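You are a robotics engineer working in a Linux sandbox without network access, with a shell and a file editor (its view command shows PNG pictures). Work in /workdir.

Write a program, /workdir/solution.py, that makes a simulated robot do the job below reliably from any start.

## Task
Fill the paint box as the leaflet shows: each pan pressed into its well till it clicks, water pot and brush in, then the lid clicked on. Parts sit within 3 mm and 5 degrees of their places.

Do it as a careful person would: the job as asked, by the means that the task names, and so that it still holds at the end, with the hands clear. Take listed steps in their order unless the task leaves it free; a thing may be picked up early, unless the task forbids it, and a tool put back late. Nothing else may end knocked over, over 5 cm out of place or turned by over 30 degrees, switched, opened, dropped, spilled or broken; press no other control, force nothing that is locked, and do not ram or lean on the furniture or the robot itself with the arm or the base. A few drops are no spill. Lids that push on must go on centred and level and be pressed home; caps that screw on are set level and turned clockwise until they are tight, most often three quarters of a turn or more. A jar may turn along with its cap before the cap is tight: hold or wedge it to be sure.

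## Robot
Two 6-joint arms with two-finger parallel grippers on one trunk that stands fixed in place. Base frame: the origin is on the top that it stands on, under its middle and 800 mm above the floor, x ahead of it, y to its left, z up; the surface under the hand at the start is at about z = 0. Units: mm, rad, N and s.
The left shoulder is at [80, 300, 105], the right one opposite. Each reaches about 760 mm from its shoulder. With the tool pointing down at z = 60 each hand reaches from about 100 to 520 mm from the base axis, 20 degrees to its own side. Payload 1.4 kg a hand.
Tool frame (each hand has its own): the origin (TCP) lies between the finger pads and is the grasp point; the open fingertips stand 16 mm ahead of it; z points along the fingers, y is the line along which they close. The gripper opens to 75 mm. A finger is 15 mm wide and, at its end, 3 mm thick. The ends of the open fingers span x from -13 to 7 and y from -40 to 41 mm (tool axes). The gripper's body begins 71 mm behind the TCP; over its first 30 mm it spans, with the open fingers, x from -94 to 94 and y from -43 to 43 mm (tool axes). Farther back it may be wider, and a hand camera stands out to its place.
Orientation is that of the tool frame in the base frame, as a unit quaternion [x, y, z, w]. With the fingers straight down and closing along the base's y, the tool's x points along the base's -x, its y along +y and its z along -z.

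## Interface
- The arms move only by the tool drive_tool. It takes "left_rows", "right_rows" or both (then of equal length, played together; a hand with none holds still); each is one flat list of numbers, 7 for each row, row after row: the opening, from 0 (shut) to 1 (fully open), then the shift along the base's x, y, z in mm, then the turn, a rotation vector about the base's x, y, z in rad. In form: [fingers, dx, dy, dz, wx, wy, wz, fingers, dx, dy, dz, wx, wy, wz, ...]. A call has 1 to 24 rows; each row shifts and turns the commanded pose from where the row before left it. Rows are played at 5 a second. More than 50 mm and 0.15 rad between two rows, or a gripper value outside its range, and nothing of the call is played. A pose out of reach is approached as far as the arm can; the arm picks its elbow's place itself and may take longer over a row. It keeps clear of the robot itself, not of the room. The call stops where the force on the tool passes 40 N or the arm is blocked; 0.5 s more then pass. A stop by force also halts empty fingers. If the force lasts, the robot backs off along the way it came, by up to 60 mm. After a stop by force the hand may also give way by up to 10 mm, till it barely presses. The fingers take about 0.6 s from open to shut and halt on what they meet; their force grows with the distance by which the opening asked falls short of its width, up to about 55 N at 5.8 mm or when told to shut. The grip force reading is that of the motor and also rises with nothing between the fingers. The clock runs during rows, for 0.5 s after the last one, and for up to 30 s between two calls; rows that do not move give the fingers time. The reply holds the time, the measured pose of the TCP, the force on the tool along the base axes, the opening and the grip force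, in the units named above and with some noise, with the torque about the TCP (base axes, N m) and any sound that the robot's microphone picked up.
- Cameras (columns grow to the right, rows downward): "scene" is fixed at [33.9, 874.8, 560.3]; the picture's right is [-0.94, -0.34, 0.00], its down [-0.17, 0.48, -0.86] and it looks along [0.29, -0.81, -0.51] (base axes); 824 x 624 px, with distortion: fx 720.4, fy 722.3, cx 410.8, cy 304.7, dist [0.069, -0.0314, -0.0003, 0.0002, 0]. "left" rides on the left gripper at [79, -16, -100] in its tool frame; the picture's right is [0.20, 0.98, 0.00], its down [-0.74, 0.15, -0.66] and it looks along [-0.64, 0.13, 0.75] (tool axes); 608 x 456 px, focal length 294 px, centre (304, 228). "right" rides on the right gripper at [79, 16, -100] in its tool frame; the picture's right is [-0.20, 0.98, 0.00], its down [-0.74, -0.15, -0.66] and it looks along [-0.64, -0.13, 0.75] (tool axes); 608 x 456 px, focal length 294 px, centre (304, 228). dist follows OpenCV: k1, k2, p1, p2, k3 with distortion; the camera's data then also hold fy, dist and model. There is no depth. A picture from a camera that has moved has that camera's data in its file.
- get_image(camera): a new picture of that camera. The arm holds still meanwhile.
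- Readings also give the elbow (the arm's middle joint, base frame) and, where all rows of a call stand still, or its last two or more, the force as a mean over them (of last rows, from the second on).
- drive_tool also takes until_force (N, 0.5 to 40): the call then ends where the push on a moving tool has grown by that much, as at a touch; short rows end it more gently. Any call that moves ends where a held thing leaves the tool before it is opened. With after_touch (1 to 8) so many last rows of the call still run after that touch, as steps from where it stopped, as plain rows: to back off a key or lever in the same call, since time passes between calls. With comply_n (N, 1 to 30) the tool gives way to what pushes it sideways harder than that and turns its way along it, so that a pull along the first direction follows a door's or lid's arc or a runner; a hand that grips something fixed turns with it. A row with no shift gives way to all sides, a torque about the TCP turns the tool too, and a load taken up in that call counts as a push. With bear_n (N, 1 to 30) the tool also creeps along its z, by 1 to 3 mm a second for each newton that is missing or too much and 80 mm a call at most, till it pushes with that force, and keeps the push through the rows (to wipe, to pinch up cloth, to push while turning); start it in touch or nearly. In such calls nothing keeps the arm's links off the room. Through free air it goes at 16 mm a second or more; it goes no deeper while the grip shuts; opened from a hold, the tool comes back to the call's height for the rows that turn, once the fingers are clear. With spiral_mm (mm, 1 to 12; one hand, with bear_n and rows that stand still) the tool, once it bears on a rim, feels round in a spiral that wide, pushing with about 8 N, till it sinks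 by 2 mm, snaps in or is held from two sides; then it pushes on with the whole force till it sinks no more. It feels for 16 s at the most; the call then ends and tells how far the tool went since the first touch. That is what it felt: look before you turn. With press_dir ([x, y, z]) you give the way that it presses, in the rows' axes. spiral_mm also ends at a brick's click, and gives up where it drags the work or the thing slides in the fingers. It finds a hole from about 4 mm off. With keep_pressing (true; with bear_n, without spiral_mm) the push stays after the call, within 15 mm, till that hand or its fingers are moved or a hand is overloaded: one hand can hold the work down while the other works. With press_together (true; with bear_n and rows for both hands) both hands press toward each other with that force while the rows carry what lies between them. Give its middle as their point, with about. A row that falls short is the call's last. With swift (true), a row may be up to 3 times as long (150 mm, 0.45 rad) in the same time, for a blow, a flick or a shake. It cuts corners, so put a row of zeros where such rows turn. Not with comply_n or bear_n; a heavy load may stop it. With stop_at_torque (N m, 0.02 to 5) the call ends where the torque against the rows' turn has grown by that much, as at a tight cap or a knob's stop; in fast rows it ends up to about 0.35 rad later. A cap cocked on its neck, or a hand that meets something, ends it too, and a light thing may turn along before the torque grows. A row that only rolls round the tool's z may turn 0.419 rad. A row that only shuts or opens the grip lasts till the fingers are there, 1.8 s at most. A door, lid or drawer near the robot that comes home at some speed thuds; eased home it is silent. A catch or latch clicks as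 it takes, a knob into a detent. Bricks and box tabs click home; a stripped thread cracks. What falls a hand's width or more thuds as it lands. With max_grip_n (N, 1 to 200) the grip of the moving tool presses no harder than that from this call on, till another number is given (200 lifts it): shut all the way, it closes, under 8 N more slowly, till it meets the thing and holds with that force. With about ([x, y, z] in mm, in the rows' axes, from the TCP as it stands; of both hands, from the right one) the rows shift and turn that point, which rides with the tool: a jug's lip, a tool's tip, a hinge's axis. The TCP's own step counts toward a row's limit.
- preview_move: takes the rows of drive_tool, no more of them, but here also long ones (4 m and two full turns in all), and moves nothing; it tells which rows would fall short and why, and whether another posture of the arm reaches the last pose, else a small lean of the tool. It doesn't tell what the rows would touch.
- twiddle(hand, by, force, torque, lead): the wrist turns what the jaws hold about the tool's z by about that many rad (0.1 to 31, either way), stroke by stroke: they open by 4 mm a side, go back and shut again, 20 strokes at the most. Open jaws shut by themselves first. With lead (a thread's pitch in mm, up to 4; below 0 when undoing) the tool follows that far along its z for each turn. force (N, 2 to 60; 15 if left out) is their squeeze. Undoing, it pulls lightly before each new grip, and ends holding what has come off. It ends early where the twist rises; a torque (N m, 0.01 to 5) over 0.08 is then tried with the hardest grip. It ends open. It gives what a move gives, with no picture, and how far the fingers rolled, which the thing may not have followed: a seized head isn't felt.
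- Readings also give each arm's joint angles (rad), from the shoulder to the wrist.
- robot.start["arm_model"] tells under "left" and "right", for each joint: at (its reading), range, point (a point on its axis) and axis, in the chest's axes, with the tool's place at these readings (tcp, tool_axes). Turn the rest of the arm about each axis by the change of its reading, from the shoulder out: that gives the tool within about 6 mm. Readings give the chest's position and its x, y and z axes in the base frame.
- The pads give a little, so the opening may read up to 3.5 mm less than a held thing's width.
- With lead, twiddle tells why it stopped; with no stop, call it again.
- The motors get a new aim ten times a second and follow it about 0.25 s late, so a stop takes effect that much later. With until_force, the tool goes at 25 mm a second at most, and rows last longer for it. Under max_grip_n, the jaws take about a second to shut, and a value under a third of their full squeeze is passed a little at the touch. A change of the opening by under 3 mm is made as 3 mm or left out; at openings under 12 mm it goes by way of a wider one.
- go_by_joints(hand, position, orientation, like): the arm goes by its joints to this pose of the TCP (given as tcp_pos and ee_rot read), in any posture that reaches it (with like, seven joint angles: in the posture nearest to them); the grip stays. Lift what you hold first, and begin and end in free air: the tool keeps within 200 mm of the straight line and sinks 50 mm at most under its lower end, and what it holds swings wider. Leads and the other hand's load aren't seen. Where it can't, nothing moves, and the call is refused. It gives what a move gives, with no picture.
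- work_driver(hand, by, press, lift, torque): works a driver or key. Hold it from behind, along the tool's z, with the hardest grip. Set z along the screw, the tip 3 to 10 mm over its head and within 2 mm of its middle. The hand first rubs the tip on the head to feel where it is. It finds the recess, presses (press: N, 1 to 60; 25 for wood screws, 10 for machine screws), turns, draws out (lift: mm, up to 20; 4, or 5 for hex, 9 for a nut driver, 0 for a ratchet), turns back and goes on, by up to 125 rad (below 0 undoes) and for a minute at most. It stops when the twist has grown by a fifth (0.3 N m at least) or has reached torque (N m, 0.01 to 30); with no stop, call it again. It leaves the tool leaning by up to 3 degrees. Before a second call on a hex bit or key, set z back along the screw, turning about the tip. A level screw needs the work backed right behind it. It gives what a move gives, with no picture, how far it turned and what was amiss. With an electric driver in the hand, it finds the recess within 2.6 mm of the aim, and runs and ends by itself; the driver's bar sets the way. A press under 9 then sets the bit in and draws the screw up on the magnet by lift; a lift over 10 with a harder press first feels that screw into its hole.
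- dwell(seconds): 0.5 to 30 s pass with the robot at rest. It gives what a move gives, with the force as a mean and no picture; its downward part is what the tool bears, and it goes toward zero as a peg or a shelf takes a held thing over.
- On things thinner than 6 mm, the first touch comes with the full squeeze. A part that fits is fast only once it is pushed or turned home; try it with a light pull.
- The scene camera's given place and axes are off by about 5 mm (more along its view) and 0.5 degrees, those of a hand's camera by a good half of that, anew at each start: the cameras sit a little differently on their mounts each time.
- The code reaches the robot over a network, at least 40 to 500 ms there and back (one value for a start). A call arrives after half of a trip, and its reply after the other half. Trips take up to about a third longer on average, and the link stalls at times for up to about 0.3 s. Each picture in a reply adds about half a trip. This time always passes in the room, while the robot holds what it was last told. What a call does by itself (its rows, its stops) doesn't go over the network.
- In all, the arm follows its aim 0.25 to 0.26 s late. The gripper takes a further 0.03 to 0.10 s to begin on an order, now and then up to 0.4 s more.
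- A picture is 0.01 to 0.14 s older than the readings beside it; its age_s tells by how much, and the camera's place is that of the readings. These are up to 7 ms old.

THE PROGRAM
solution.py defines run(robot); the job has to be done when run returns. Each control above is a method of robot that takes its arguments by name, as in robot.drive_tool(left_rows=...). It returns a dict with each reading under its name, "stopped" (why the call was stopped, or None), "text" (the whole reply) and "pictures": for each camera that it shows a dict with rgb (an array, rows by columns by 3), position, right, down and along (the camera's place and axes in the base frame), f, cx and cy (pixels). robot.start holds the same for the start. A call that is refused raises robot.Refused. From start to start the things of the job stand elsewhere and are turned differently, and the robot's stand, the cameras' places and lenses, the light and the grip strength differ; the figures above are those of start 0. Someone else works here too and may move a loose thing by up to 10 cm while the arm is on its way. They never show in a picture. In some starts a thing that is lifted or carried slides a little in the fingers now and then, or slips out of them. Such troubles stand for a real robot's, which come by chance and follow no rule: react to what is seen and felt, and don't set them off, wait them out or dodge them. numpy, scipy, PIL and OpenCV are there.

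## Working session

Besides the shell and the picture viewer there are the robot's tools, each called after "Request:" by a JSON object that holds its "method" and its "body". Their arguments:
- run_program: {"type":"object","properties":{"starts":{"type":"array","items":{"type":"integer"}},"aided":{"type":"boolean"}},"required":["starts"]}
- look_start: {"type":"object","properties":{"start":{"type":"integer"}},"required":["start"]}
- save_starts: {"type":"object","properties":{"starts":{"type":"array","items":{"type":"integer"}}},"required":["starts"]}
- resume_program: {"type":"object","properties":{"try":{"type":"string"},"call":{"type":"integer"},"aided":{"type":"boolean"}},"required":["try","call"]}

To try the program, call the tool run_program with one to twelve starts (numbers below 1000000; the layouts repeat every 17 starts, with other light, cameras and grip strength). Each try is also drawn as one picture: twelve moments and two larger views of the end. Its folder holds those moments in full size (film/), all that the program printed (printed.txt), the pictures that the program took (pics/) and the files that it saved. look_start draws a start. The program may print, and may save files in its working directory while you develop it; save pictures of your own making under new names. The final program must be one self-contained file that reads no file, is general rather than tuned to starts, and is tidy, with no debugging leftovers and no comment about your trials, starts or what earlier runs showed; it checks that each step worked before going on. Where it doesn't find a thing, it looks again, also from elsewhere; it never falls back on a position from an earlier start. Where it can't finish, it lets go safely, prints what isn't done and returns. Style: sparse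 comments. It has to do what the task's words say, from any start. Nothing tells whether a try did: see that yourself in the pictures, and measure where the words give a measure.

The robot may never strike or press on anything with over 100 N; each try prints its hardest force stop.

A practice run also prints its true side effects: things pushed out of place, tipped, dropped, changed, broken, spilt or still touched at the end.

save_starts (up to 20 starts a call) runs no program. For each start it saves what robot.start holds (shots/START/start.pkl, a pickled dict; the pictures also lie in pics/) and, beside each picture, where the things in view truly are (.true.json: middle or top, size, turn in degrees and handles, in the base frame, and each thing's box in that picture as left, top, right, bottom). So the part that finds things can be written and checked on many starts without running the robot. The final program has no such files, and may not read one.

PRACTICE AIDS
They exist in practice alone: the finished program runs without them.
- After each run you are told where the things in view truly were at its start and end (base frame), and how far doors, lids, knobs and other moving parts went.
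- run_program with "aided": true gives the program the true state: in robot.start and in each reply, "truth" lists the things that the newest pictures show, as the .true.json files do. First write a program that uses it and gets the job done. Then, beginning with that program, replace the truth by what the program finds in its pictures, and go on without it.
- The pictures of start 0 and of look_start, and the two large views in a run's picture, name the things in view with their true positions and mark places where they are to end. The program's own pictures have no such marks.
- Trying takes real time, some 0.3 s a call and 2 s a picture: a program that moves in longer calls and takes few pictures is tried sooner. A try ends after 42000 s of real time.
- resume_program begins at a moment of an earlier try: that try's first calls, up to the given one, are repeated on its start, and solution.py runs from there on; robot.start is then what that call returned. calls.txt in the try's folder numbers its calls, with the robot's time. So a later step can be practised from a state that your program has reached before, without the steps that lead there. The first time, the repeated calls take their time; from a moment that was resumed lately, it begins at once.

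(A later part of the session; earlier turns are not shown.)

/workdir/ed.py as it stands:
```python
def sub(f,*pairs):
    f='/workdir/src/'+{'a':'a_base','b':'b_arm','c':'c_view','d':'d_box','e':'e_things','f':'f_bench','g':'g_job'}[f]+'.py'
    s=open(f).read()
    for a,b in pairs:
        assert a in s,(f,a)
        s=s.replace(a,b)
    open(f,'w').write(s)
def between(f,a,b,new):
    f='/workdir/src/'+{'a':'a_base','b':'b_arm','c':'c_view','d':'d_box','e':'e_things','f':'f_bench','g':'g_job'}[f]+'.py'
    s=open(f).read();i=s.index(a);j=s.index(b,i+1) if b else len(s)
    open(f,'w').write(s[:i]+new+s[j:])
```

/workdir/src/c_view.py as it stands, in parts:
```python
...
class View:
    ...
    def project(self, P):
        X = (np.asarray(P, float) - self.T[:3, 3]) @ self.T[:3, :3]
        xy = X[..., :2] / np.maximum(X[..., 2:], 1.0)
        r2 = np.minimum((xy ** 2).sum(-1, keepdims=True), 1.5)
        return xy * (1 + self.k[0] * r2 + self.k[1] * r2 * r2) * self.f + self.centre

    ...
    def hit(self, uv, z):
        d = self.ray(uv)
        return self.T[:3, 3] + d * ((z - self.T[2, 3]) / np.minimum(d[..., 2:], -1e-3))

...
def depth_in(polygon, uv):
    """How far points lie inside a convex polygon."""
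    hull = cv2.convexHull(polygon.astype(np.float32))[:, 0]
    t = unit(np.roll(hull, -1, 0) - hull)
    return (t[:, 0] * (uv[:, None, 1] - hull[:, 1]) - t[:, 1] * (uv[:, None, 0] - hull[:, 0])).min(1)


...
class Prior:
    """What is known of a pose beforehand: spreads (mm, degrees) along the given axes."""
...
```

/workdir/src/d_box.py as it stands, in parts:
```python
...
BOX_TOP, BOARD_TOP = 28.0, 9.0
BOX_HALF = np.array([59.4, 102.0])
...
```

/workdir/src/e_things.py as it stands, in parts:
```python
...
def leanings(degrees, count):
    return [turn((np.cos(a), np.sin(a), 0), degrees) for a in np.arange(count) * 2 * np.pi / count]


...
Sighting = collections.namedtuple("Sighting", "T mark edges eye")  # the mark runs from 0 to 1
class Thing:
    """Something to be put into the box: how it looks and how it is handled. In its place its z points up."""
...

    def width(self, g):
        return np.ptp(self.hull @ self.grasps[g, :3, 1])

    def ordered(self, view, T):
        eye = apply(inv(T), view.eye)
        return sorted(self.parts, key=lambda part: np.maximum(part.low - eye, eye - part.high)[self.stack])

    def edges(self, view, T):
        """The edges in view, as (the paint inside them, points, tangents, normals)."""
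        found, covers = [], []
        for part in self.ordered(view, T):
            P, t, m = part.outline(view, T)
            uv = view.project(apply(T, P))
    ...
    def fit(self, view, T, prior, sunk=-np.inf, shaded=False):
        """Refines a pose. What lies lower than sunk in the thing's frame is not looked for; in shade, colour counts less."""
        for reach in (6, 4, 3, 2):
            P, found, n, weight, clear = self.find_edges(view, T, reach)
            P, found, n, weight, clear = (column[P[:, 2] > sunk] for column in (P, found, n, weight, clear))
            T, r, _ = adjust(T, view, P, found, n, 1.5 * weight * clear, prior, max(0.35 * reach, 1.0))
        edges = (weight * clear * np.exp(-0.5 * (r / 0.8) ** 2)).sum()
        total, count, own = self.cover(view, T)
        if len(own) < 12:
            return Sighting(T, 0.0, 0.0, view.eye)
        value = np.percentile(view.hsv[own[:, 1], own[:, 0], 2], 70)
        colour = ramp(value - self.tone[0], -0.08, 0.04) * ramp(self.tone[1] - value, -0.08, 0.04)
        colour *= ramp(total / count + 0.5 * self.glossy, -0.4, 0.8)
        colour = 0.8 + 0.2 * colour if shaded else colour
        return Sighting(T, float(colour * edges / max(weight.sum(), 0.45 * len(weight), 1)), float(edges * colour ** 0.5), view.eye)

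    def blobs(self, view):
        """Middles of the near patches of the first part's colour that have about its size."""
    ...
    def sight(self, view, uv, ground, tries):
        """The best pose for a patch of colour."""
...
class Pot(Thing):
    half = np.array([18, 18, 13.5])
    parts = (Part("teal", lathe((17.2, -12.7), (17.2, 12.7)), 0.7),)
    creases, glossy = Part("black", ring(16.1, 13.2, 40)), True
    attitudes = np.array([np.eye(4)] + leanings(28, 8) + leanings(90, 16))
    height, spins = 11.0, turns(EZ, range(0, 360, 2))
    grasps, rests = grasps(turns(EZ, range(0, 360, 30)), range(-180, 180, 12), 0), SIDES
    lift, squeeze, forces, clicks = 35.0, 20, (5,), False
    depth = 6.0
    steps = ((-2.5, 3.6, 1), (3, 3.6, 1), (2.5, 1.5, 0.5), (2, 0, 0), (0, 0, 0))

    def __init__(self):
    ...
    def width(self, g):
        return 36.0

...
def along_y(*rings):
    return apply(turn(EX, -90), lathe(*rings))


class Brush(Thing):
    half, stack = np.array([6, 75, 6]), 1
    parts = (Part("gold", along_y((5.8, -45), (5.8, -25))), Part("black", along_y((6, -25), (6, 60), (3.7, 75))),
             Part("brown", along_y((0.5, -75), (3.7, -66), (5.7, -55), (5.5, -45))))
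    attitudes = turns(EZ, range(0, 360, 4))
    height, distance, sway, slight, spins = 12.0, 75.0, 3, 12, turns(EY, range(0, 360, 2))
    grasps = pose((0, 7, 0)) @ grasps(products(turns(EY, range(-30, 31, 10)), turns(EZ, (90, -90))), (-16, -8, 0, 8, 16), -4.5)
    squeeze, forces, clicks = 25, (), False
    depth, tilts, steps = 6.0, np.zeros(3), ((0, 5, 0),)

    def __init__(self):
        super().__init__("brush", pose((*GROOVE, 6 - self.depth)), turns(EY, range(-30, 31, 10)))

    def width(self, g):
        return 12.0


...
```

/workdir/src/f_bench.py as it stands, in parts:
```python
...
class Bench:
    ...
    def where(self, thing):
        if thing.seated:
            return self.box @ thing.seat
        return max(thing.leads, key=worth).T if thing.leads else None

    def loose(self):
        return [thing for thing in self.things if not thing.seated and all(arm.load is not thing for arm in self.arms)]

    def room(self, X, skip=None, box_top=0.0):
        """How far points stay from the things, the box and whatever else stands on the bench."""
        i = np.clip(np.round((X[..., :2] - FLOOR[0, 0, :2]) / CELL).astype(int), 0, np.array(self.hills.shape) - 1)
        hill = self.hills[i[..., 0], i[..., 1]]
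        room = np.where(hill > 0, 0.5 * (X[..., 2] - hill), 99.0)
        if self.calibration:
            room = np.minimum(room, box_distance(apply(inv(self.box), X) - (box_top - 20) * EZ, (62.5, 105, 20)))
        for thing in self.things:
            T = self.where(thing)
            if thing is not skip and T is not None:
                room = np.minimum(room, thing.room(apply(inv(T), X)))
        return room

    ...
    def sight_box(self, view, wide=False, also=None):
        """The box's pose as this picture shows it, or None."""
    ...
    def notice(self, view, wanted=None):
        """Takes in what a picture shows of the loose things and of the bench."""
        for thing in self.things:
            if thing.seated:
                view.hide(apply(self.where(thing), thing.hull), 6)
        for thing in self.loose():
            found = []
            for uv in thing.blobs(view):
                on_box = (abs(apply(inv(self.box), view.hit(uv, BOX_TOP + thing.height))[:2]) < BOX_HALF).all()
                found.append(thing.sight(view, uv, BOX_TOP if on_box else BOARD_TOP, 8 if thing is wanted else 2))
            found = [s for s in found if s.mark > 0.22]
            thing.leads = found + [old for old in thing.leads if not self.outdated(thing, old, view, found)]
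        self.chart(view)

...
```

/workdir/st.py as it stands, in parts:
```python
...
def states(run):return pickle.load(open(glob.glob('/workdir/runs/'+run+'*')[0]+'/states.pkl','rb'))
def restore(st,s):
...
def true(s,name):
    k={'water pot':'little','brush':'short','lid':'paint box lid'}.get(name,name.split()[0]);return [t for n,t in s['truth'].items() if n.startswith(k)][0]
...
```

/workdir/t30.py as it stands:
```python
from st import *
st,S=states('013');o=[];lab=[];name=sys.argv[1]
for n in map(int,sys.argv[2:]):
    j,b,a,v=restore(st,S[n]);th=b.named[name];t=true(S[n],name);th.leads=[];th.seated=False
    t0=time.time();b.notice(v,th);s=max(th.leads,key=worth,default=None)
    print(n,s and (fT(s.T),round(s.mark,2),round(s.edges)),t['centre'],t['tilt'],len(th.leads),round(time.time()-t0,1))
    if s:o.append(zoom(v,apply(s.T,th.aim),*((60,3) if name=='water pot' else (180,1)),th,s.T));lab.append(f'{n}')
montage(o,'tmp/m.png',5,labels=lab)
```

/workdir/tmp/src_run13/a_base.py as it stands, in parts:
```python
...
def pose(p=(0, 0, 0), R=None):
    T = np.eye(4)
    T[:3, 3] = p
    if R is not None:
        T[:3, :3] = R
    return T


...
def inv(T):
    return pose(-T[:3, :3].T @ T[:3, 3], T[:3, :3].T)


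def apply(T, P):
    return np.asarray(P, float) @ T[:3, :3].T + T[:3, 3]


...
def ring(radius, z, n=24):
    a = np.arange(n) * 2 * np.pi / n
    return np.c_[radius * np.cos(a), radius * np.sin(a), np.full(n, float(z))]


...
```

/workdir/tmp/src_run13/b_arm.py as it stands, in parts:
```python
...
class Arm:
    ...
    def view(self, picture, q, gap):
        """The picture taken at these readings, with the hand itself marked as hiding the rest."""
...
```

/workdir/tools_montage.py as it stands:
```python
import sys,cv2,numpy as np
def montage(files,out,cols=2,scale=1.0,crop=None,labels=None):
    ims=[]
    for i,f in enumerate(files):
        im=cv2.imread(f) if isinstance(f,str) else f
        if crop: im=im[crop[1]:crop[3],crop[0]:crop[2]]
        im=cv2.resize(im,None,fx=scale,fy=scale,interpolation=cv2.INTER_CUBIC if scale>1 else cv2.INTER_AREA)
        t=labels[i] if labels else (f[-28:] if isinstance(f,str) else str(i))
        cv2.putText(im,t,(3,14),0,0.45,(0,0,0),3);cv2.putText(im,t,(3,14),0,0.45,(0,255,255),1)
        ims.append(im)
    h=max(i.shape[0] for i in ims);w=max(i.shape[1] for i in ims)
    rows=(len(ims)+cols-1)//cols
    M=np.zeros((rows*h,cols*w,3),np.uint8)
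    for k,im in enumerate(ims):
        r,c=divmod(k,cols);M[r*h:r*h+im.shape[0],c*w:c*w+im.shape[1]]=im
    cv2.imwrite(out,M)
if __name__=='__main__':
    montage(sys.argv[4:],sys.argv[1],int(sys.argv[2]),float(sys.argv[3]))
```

View /workdir/tmp/m.png

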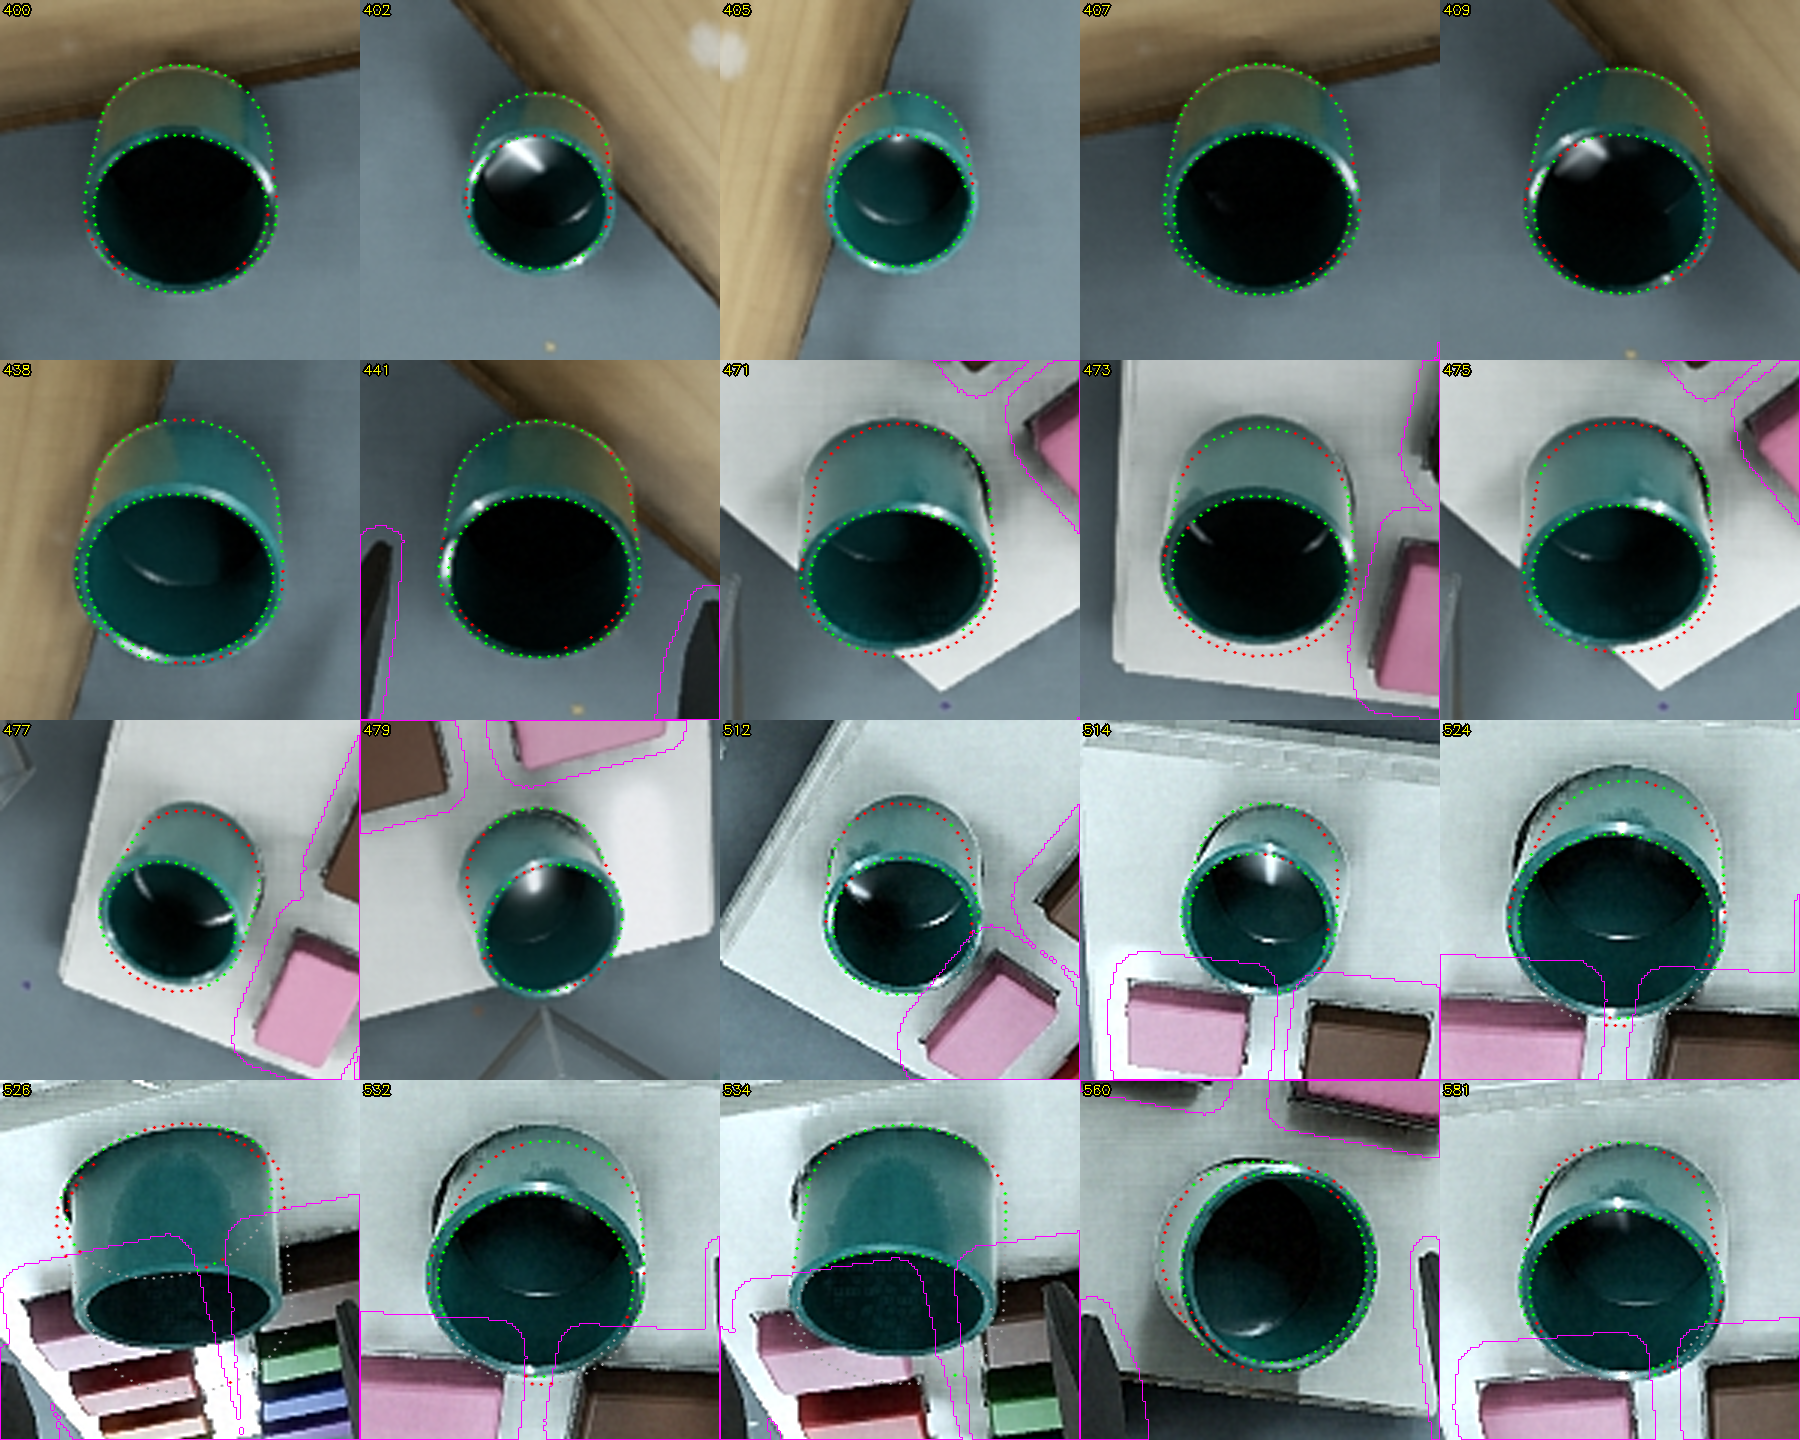

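```bash
cd /workdir && python - <<'E'
from ed import *
sub('e',('ring(16.1, 13.2, 40)','ring(15.9, 13.2, 40)'))
between('f','        for thing in self.things:\n            if thing.seated:','            found = [s for s in found if s.mark > 0.22]','''        seated = [view.project(apply(self.where(thing), thing.hull)) for thing in self.things if thing.seated]
        for thing in self.loose():
            found = []
            for uv in thing.blobs(view):
                if thing.half[2] < 10 and any(depth_in(outline, uv[None]) > 0 for outline in seated):
                    continue
                on_box = (abs(apply(inv(self.box), view.hit(uv, BOX_TOP + thing.height))[:2]) < BOX_HALF).all()
                found.append(thing.sight(view, uv, BOX_TOP if on_box else BOARD_TOP, 8 if thing is wanted else 2))
            if thing is wanted and not any(s.mark > 0.6 for s in found):
                found += [thing.fit(view, old.T, Prior(old.T, 6, 4)) for old in thing.leads]
''')
E
cat > t31.py <<'E'
from st import *
st,S=states('013');o=[];lab=[];name='water pot'
for n in (400,407,409,438,441,471,473,475,481,483,516,518,524,532,560,579,581,635,637,792,794):
    j,b,a,v=restore(st,S[n]);th=b.named[name];t=true(S[n],name)
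    if n>450:
        B=b.sight_box(v,also=th);seat=B@th.seat;sunk=-7
    else:seat=pose((225.6,229.3,22.5));sunk=-99
    r=[]
    for sk in (sunk,10):
        s=max((th.fit(v,seat@L,Prior(seat@L,3,6),sk,True) for L in [np.eye(4)]+leanings(7,4)),key=lambda s:s.edges)
        r+=[apply(inv(seat),s.T[:3,3]),(inv(seat)@s.T)[:2,2]*57.3,round(s.mark,2)]
    print(n,*r,t['centre'],t['tilt'])
E
python t31.py
```

```text
400 [-0.3 -0.   0.9] [0.2 1. ] 0.83 [-0.5 -0.2  1. ] [0.6 1.8] 0.83 [215.0, 228.0, 23.0] 0
407 [-0.4  0.   0.7] [0.3 1. ] 0.86 [-0.7 -0.1  0.9] [0.8 1.7] 0.87 [215.0, 228.0, 23.0] 0
409 [-1.1  0.2 -0.2] [ 0.8 -0.2] 0.74 [-0.7  0.5 -0.8] [-0.  -0.2] 0.67 [215.0, 228.0, 23.0] 0
438 [ 0.8 -1.   0.4] [0.4 0.4] 0.87 [ 0.7 -1.1  0.4] [0.9 0.6] 0.88 [215.0, 228.0, 23.0] 0
441 [-0.3 -0.3 -0.3] [ 0.4 -0.4] 0.71 [-0.1  1.3  0.3] [-0.1 -6.3] 0.74 [215.0, 228.0, 23.0] 0
471 [ 0.8 -1.4  1.7] [5.2 1.1] 0.84 [ 0.5 -1.3  2.1] [5.8 1.4] 0.9 [299.0, -26.0, 37.0] 7
473 [-1.  -0.7  4.1] [6.7 1.7] 0.74 [-1.4  0.2  6.2] [ 5.2 -1.6] 0.72 [299.0, -26.0, 37.0] 7
475 [ 0.5 -1.   2.3] [5.2 0.7] 0.85 [ 0.2 -1.   2.4] [5.7 0.9] 0.89 [299.0, -26.0, 37.0] 7
481 [ 0.7 -1.1  2. ] [5.3 0.6] 0.86 [ 0.6 -1.1  2.1] [5.5 0.9] 0.87 [299.0, -26.0, 37.0] 7
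483 [0.  0.1 4.7] [ 3.  -1.5] 0.69 [-0.4  0.1  5.2] [ 3.6 -2.2] 0.71 [299.0, -26.0, 37.0] 7
516 [ 0.7 -1.   2.1] [4.8 0.1] 0.88 [ 0.7 -1.1  2.1] [4.9 0.6] 0.91 [299.0, -26.0, 37.0] 7
518 [ 0.3 -0.6  2.5] [ 5.2 -0.3] 0.88 [ 0.6 -0.5  2.2] [ 4.8 -0.5] 0.91 [299.0, -26.0, 37.0] 7
524 [ 0.2 -1.4  3.7] [ 6.1 -0.2] 0.88 [ 0.2 -1.2  3.4] [ 6.  -0.6] 0.89 [299.0, -26.0, 37.0] 7
532 [ 0.2 -1.4  3.6] [ 6.2 -0.3] 0.87 [ 0.2 -1.1  3.3] [ 6.2 -0.9] 0.88 [299.0, -26.0, 37.0] 7
560 [ 0.1 -0.7  2.7] [6.  0.4] 0.84 [ 1.7 -0.7  4.4] [-8.7  1.5] 0.72 [299.0, -26.0, 37.0] 7
579 [ 0.  -0.9  3.2] [ 6.1 -0.5] 0.82 [ 0.3 -0.8  2.9] [ 5.6 -0.4] 0.83 [299.0, -26.0, 37.0] 7
581 [ 0.2 -1.6  3.9] [ 5.7 -0.2] 0.92 [ 0.2 -1.3  3.5] [ 5.6 -0.8] 0.93 [299.0, -26.0, 37.0] 7
635 [ 0.7 -1.5  1.1] [ 7.3 -1.3] 0.92 [ 0.4 -1.3  1.5] [ 7.6 -1.2] 0.97 [299.0, -26.0, 37.0] 7
637 [-0.1 -0.3  0.1] [0.1 0. ] 0.11 [-1.5 -0.6 -0.9] [-8.9 -1.3] 0.2 [299.0, -26.0, 37.0] 7
792 [-0.  -0.9  3.1] [ 6.1 -0.5] 0.67 [ 0.1 -1.   2.9] [ 6.  -0.3] 0.68 [299.0, -26.0, 37.0] 7
794 [ 1.2 -2.7 -0.1] [0.1 4.5] 0.24 [ 1.2 -2.7 -0.1] [0.1 4.5] 0.26 [299.0, -26.0, 37.0] 7
```

```bash
cd /workdir && sed -i 's/ring(15.9, 13.2, 40)/ring(16, 13.2, 40)/' src/e_things.py && python t30.py brush 585 587 611 614 635 637 639 646 697 699 708 723 736 740 753
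```

```text
585 ('[423.5  51.5  21. ] h0 l0.0', 0.56, 91) [410.0, 50.0, 23.0] 90 1 0.3
587 ('[423.3  40.3  10.8] h-0 l0.2', 0.67, 115) [410.0, 50.0, 23.0] 90 1 0.7
611 ('[287.5 260.1  14.3] h0 l0.1', 0.5, 99) [277.0, 258.0, 16.0] 90 1 0.5
614 ('[290.  258.5   9.3] h-0 l0.2', 0.64, 131) [277.0, 258.0, 16.0] 90 1 0.3
635 ('[249.2  48.4  33.1] h1 l0.0', 0.68, 137) [238.0, 48.0, 28.0] 90 2 0.9
637 ('[249.6  46.1  31.1] h1 l0.1', 0.58, 123) [238.0, 48.0, 28.0] 90 1 0.7
639 ('[247.1  48.2  33.9] h0 l0.0', 0.63, 128) [238.0, 48.0, 28.0] 90 1 0.7
646 ('[248.6  47.9  34.5] h0 l0.2', 0.6, 125) [238.0, 48.0, 28.0] 90 1 0.5
697 ('[251.9  53.7  42.4] h0 l0.1', 0.58, 118) [238.0, 48.0, 28.0] 90 2 0.7
699 ('[248.3  47.2  34. ] h1 l0.1', 0.63, 103) [238.0, 48.0, 28.0] 90 1 0.5
708 ('[250.4  46.8  28.6] h1 l0.1', 0.68, 124) [238.0, 48.0, 28.0] 90 1 0.5
723 ('[250.9  43.9  33.6] h0 l0.2', 0.49, 123) [238.0, 48.0, 28.0] 90 1 0.7
736 ('[249.7  49.6  33.9] h1 l0.1', 0.61, 122) [239.0, 48.0, 28.0] 90 1 1.0
740 ('[252.8  54.1  44.2] h0 l0.0', 0.49, 88) [239.0, 48.0, 28.0] 90 1 0.5
753 ('[249.8  50.6  33.2] h1 l0.0', 0.7, 119) [239.0, 48.0, 28.0] 90 1 0.6
```

View /workdir/tmp/m.png

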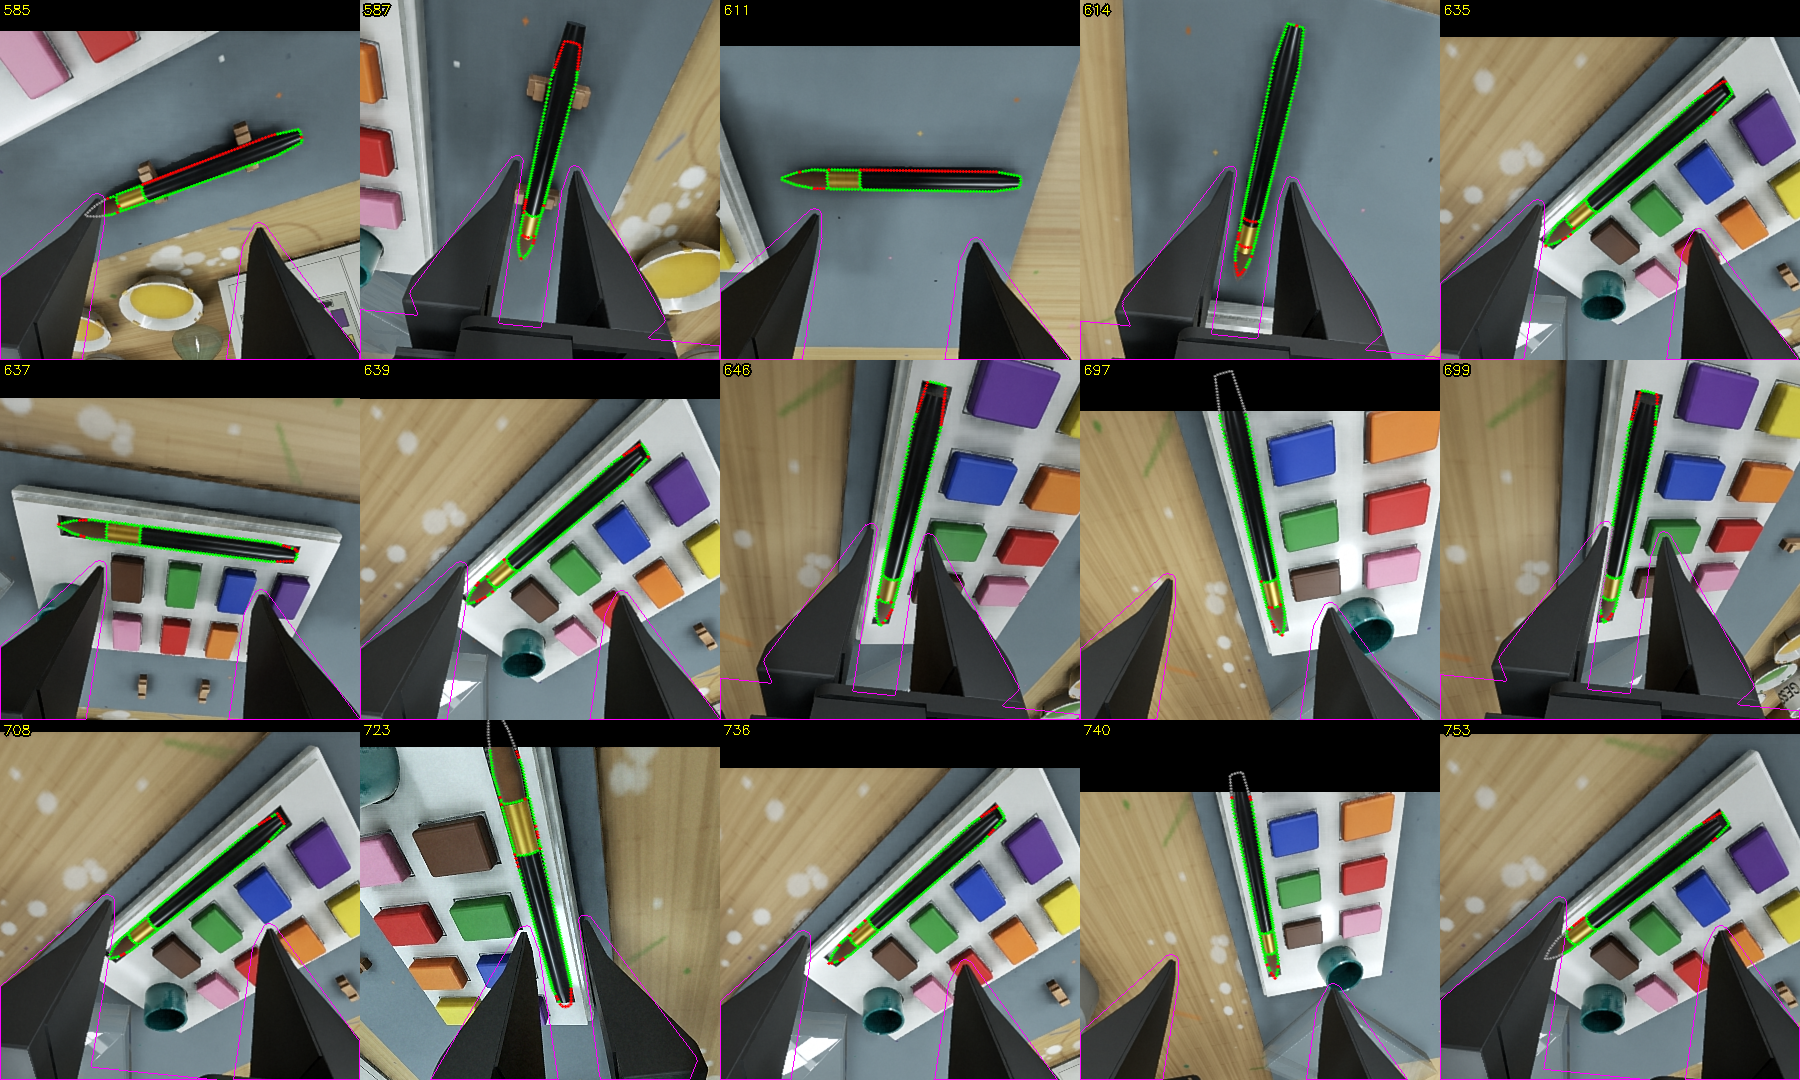

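```bash
cd /workdir && python - <<'E'
from ed import *
sub('e',('along_y((6, -25), (6, 60), (3.7, 75))','along_y((5.8, -25), (5.8, 60), (3.6, 75))'),
('''    def width(self, g):
        return 12.0
''','''    def width(self, g):
        return 12.0

    def find_edges(self, view, T, reach):
        """The glossy handle's long sides tell little beside the ferrule and the ends."""
        P, found, n, weight, clear = super().find_edges(view, T, reach)
        return P, found, n, weight * np.where((P[:, 1] > -24.5) & (P[:, 1] < 74), 0.15, 1), clear

    def sight(self, view, uv, ground, tries):
        found = [Thing.sight(self, view, uv, ground + dz, 1) for dz in (0, -7, 7)[:3 if tries > 2 else 1]]
        return max(found, key=lambda s: s.edges)
'''),
('''        return Sighting(T, float(colour * edges / max(weight.sum(), 0.45 * len(weight), 1)), float(edges * colour ** 0.5), view.eye)
''','''        share = edges / max(weight.sum(), 1) * min(1, 1.8 * (weight > 0).mean())
        return Sighting(T, float(colour * share), float(edges * colour ** 0.5), view.eye)
'''))
E
python t30.py brush 585 587 611 614 635 637 639 646 697 699 708 723 736 740 753
```

```text
585 ('[423.4  51.5  21.5] h0 l0.0', 0.68, 44) [410.0, 50.0, 23.0] 90 1 0.4
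587 ('[422.2  49.5  21. ] h0 l0.0', 0.65, 53) [410.0, 50.0, 23.0] 90 1 0.7
611 ('[287.6 260.1  14.6] h0 l0.1', 0.62, 61) [277.0, 258.0, 16.0] 90 1 0.6
614 ('[289.4 258.3  15.1] h-0 l0.1', 0.6, 53) [277.0, 258.0, 16.0] 90 1 0.4
635 ('[249.3  48.2  33.1] h1 l0.0', 0.67, 59) [238.0, 48.0, 28.0] 90 2 1.0
637 ('[249.3  46.1  31.7] h1 l0.1', 0.58, 63) [238.0, 48.0, 28.0] 90 1 0.7
639 ('[247.   48.2  34.1] h0 l0.1', 0.65, 57) [238.0, 48.0, 28.0] 90 1 0.7
646 ('[248.7  47.8  34.3] h1 l0.0', 0.57, 47) [238.0, 48.0, 28.0] 90 1 0.6
697 ('[251.6  45.   28.1] h0 l0.0', 0.61, 44) [238.0, 48.0, 28.0] 90 2 0.9
699 ('[246.3  47.1  32.2] h-3 l0.0', 0.39, 20) [238.0, 48.0, 28.0] 90 1 0.6
708 ('[248.4  49.7  33.6] h1 l0.1', 0.69, 56) [238.0, 48.0, 28.0] 90 1 0.6
723 ('[251.9  44.5  31.3] h-0 l0.1', 0.49, 65) [238.0, 48.0, 28.0] 90 1 0.8
736 ('[249.7  49.5  34. ] h1 l0.0', 0.57, 49) [239.0, 48.0, 28.0] 90 1 1.1
740 ('[252.8  50.6  38.4] h1 l0.0', 0.48, 34) [239.0, 48.0, 28.0] 90 1 0.6
753 ('[249.7  50.6  33.4] h1 l0.1', 0.72, 46) [239.0, 48.0, 28.0] 90 1 0.8
```

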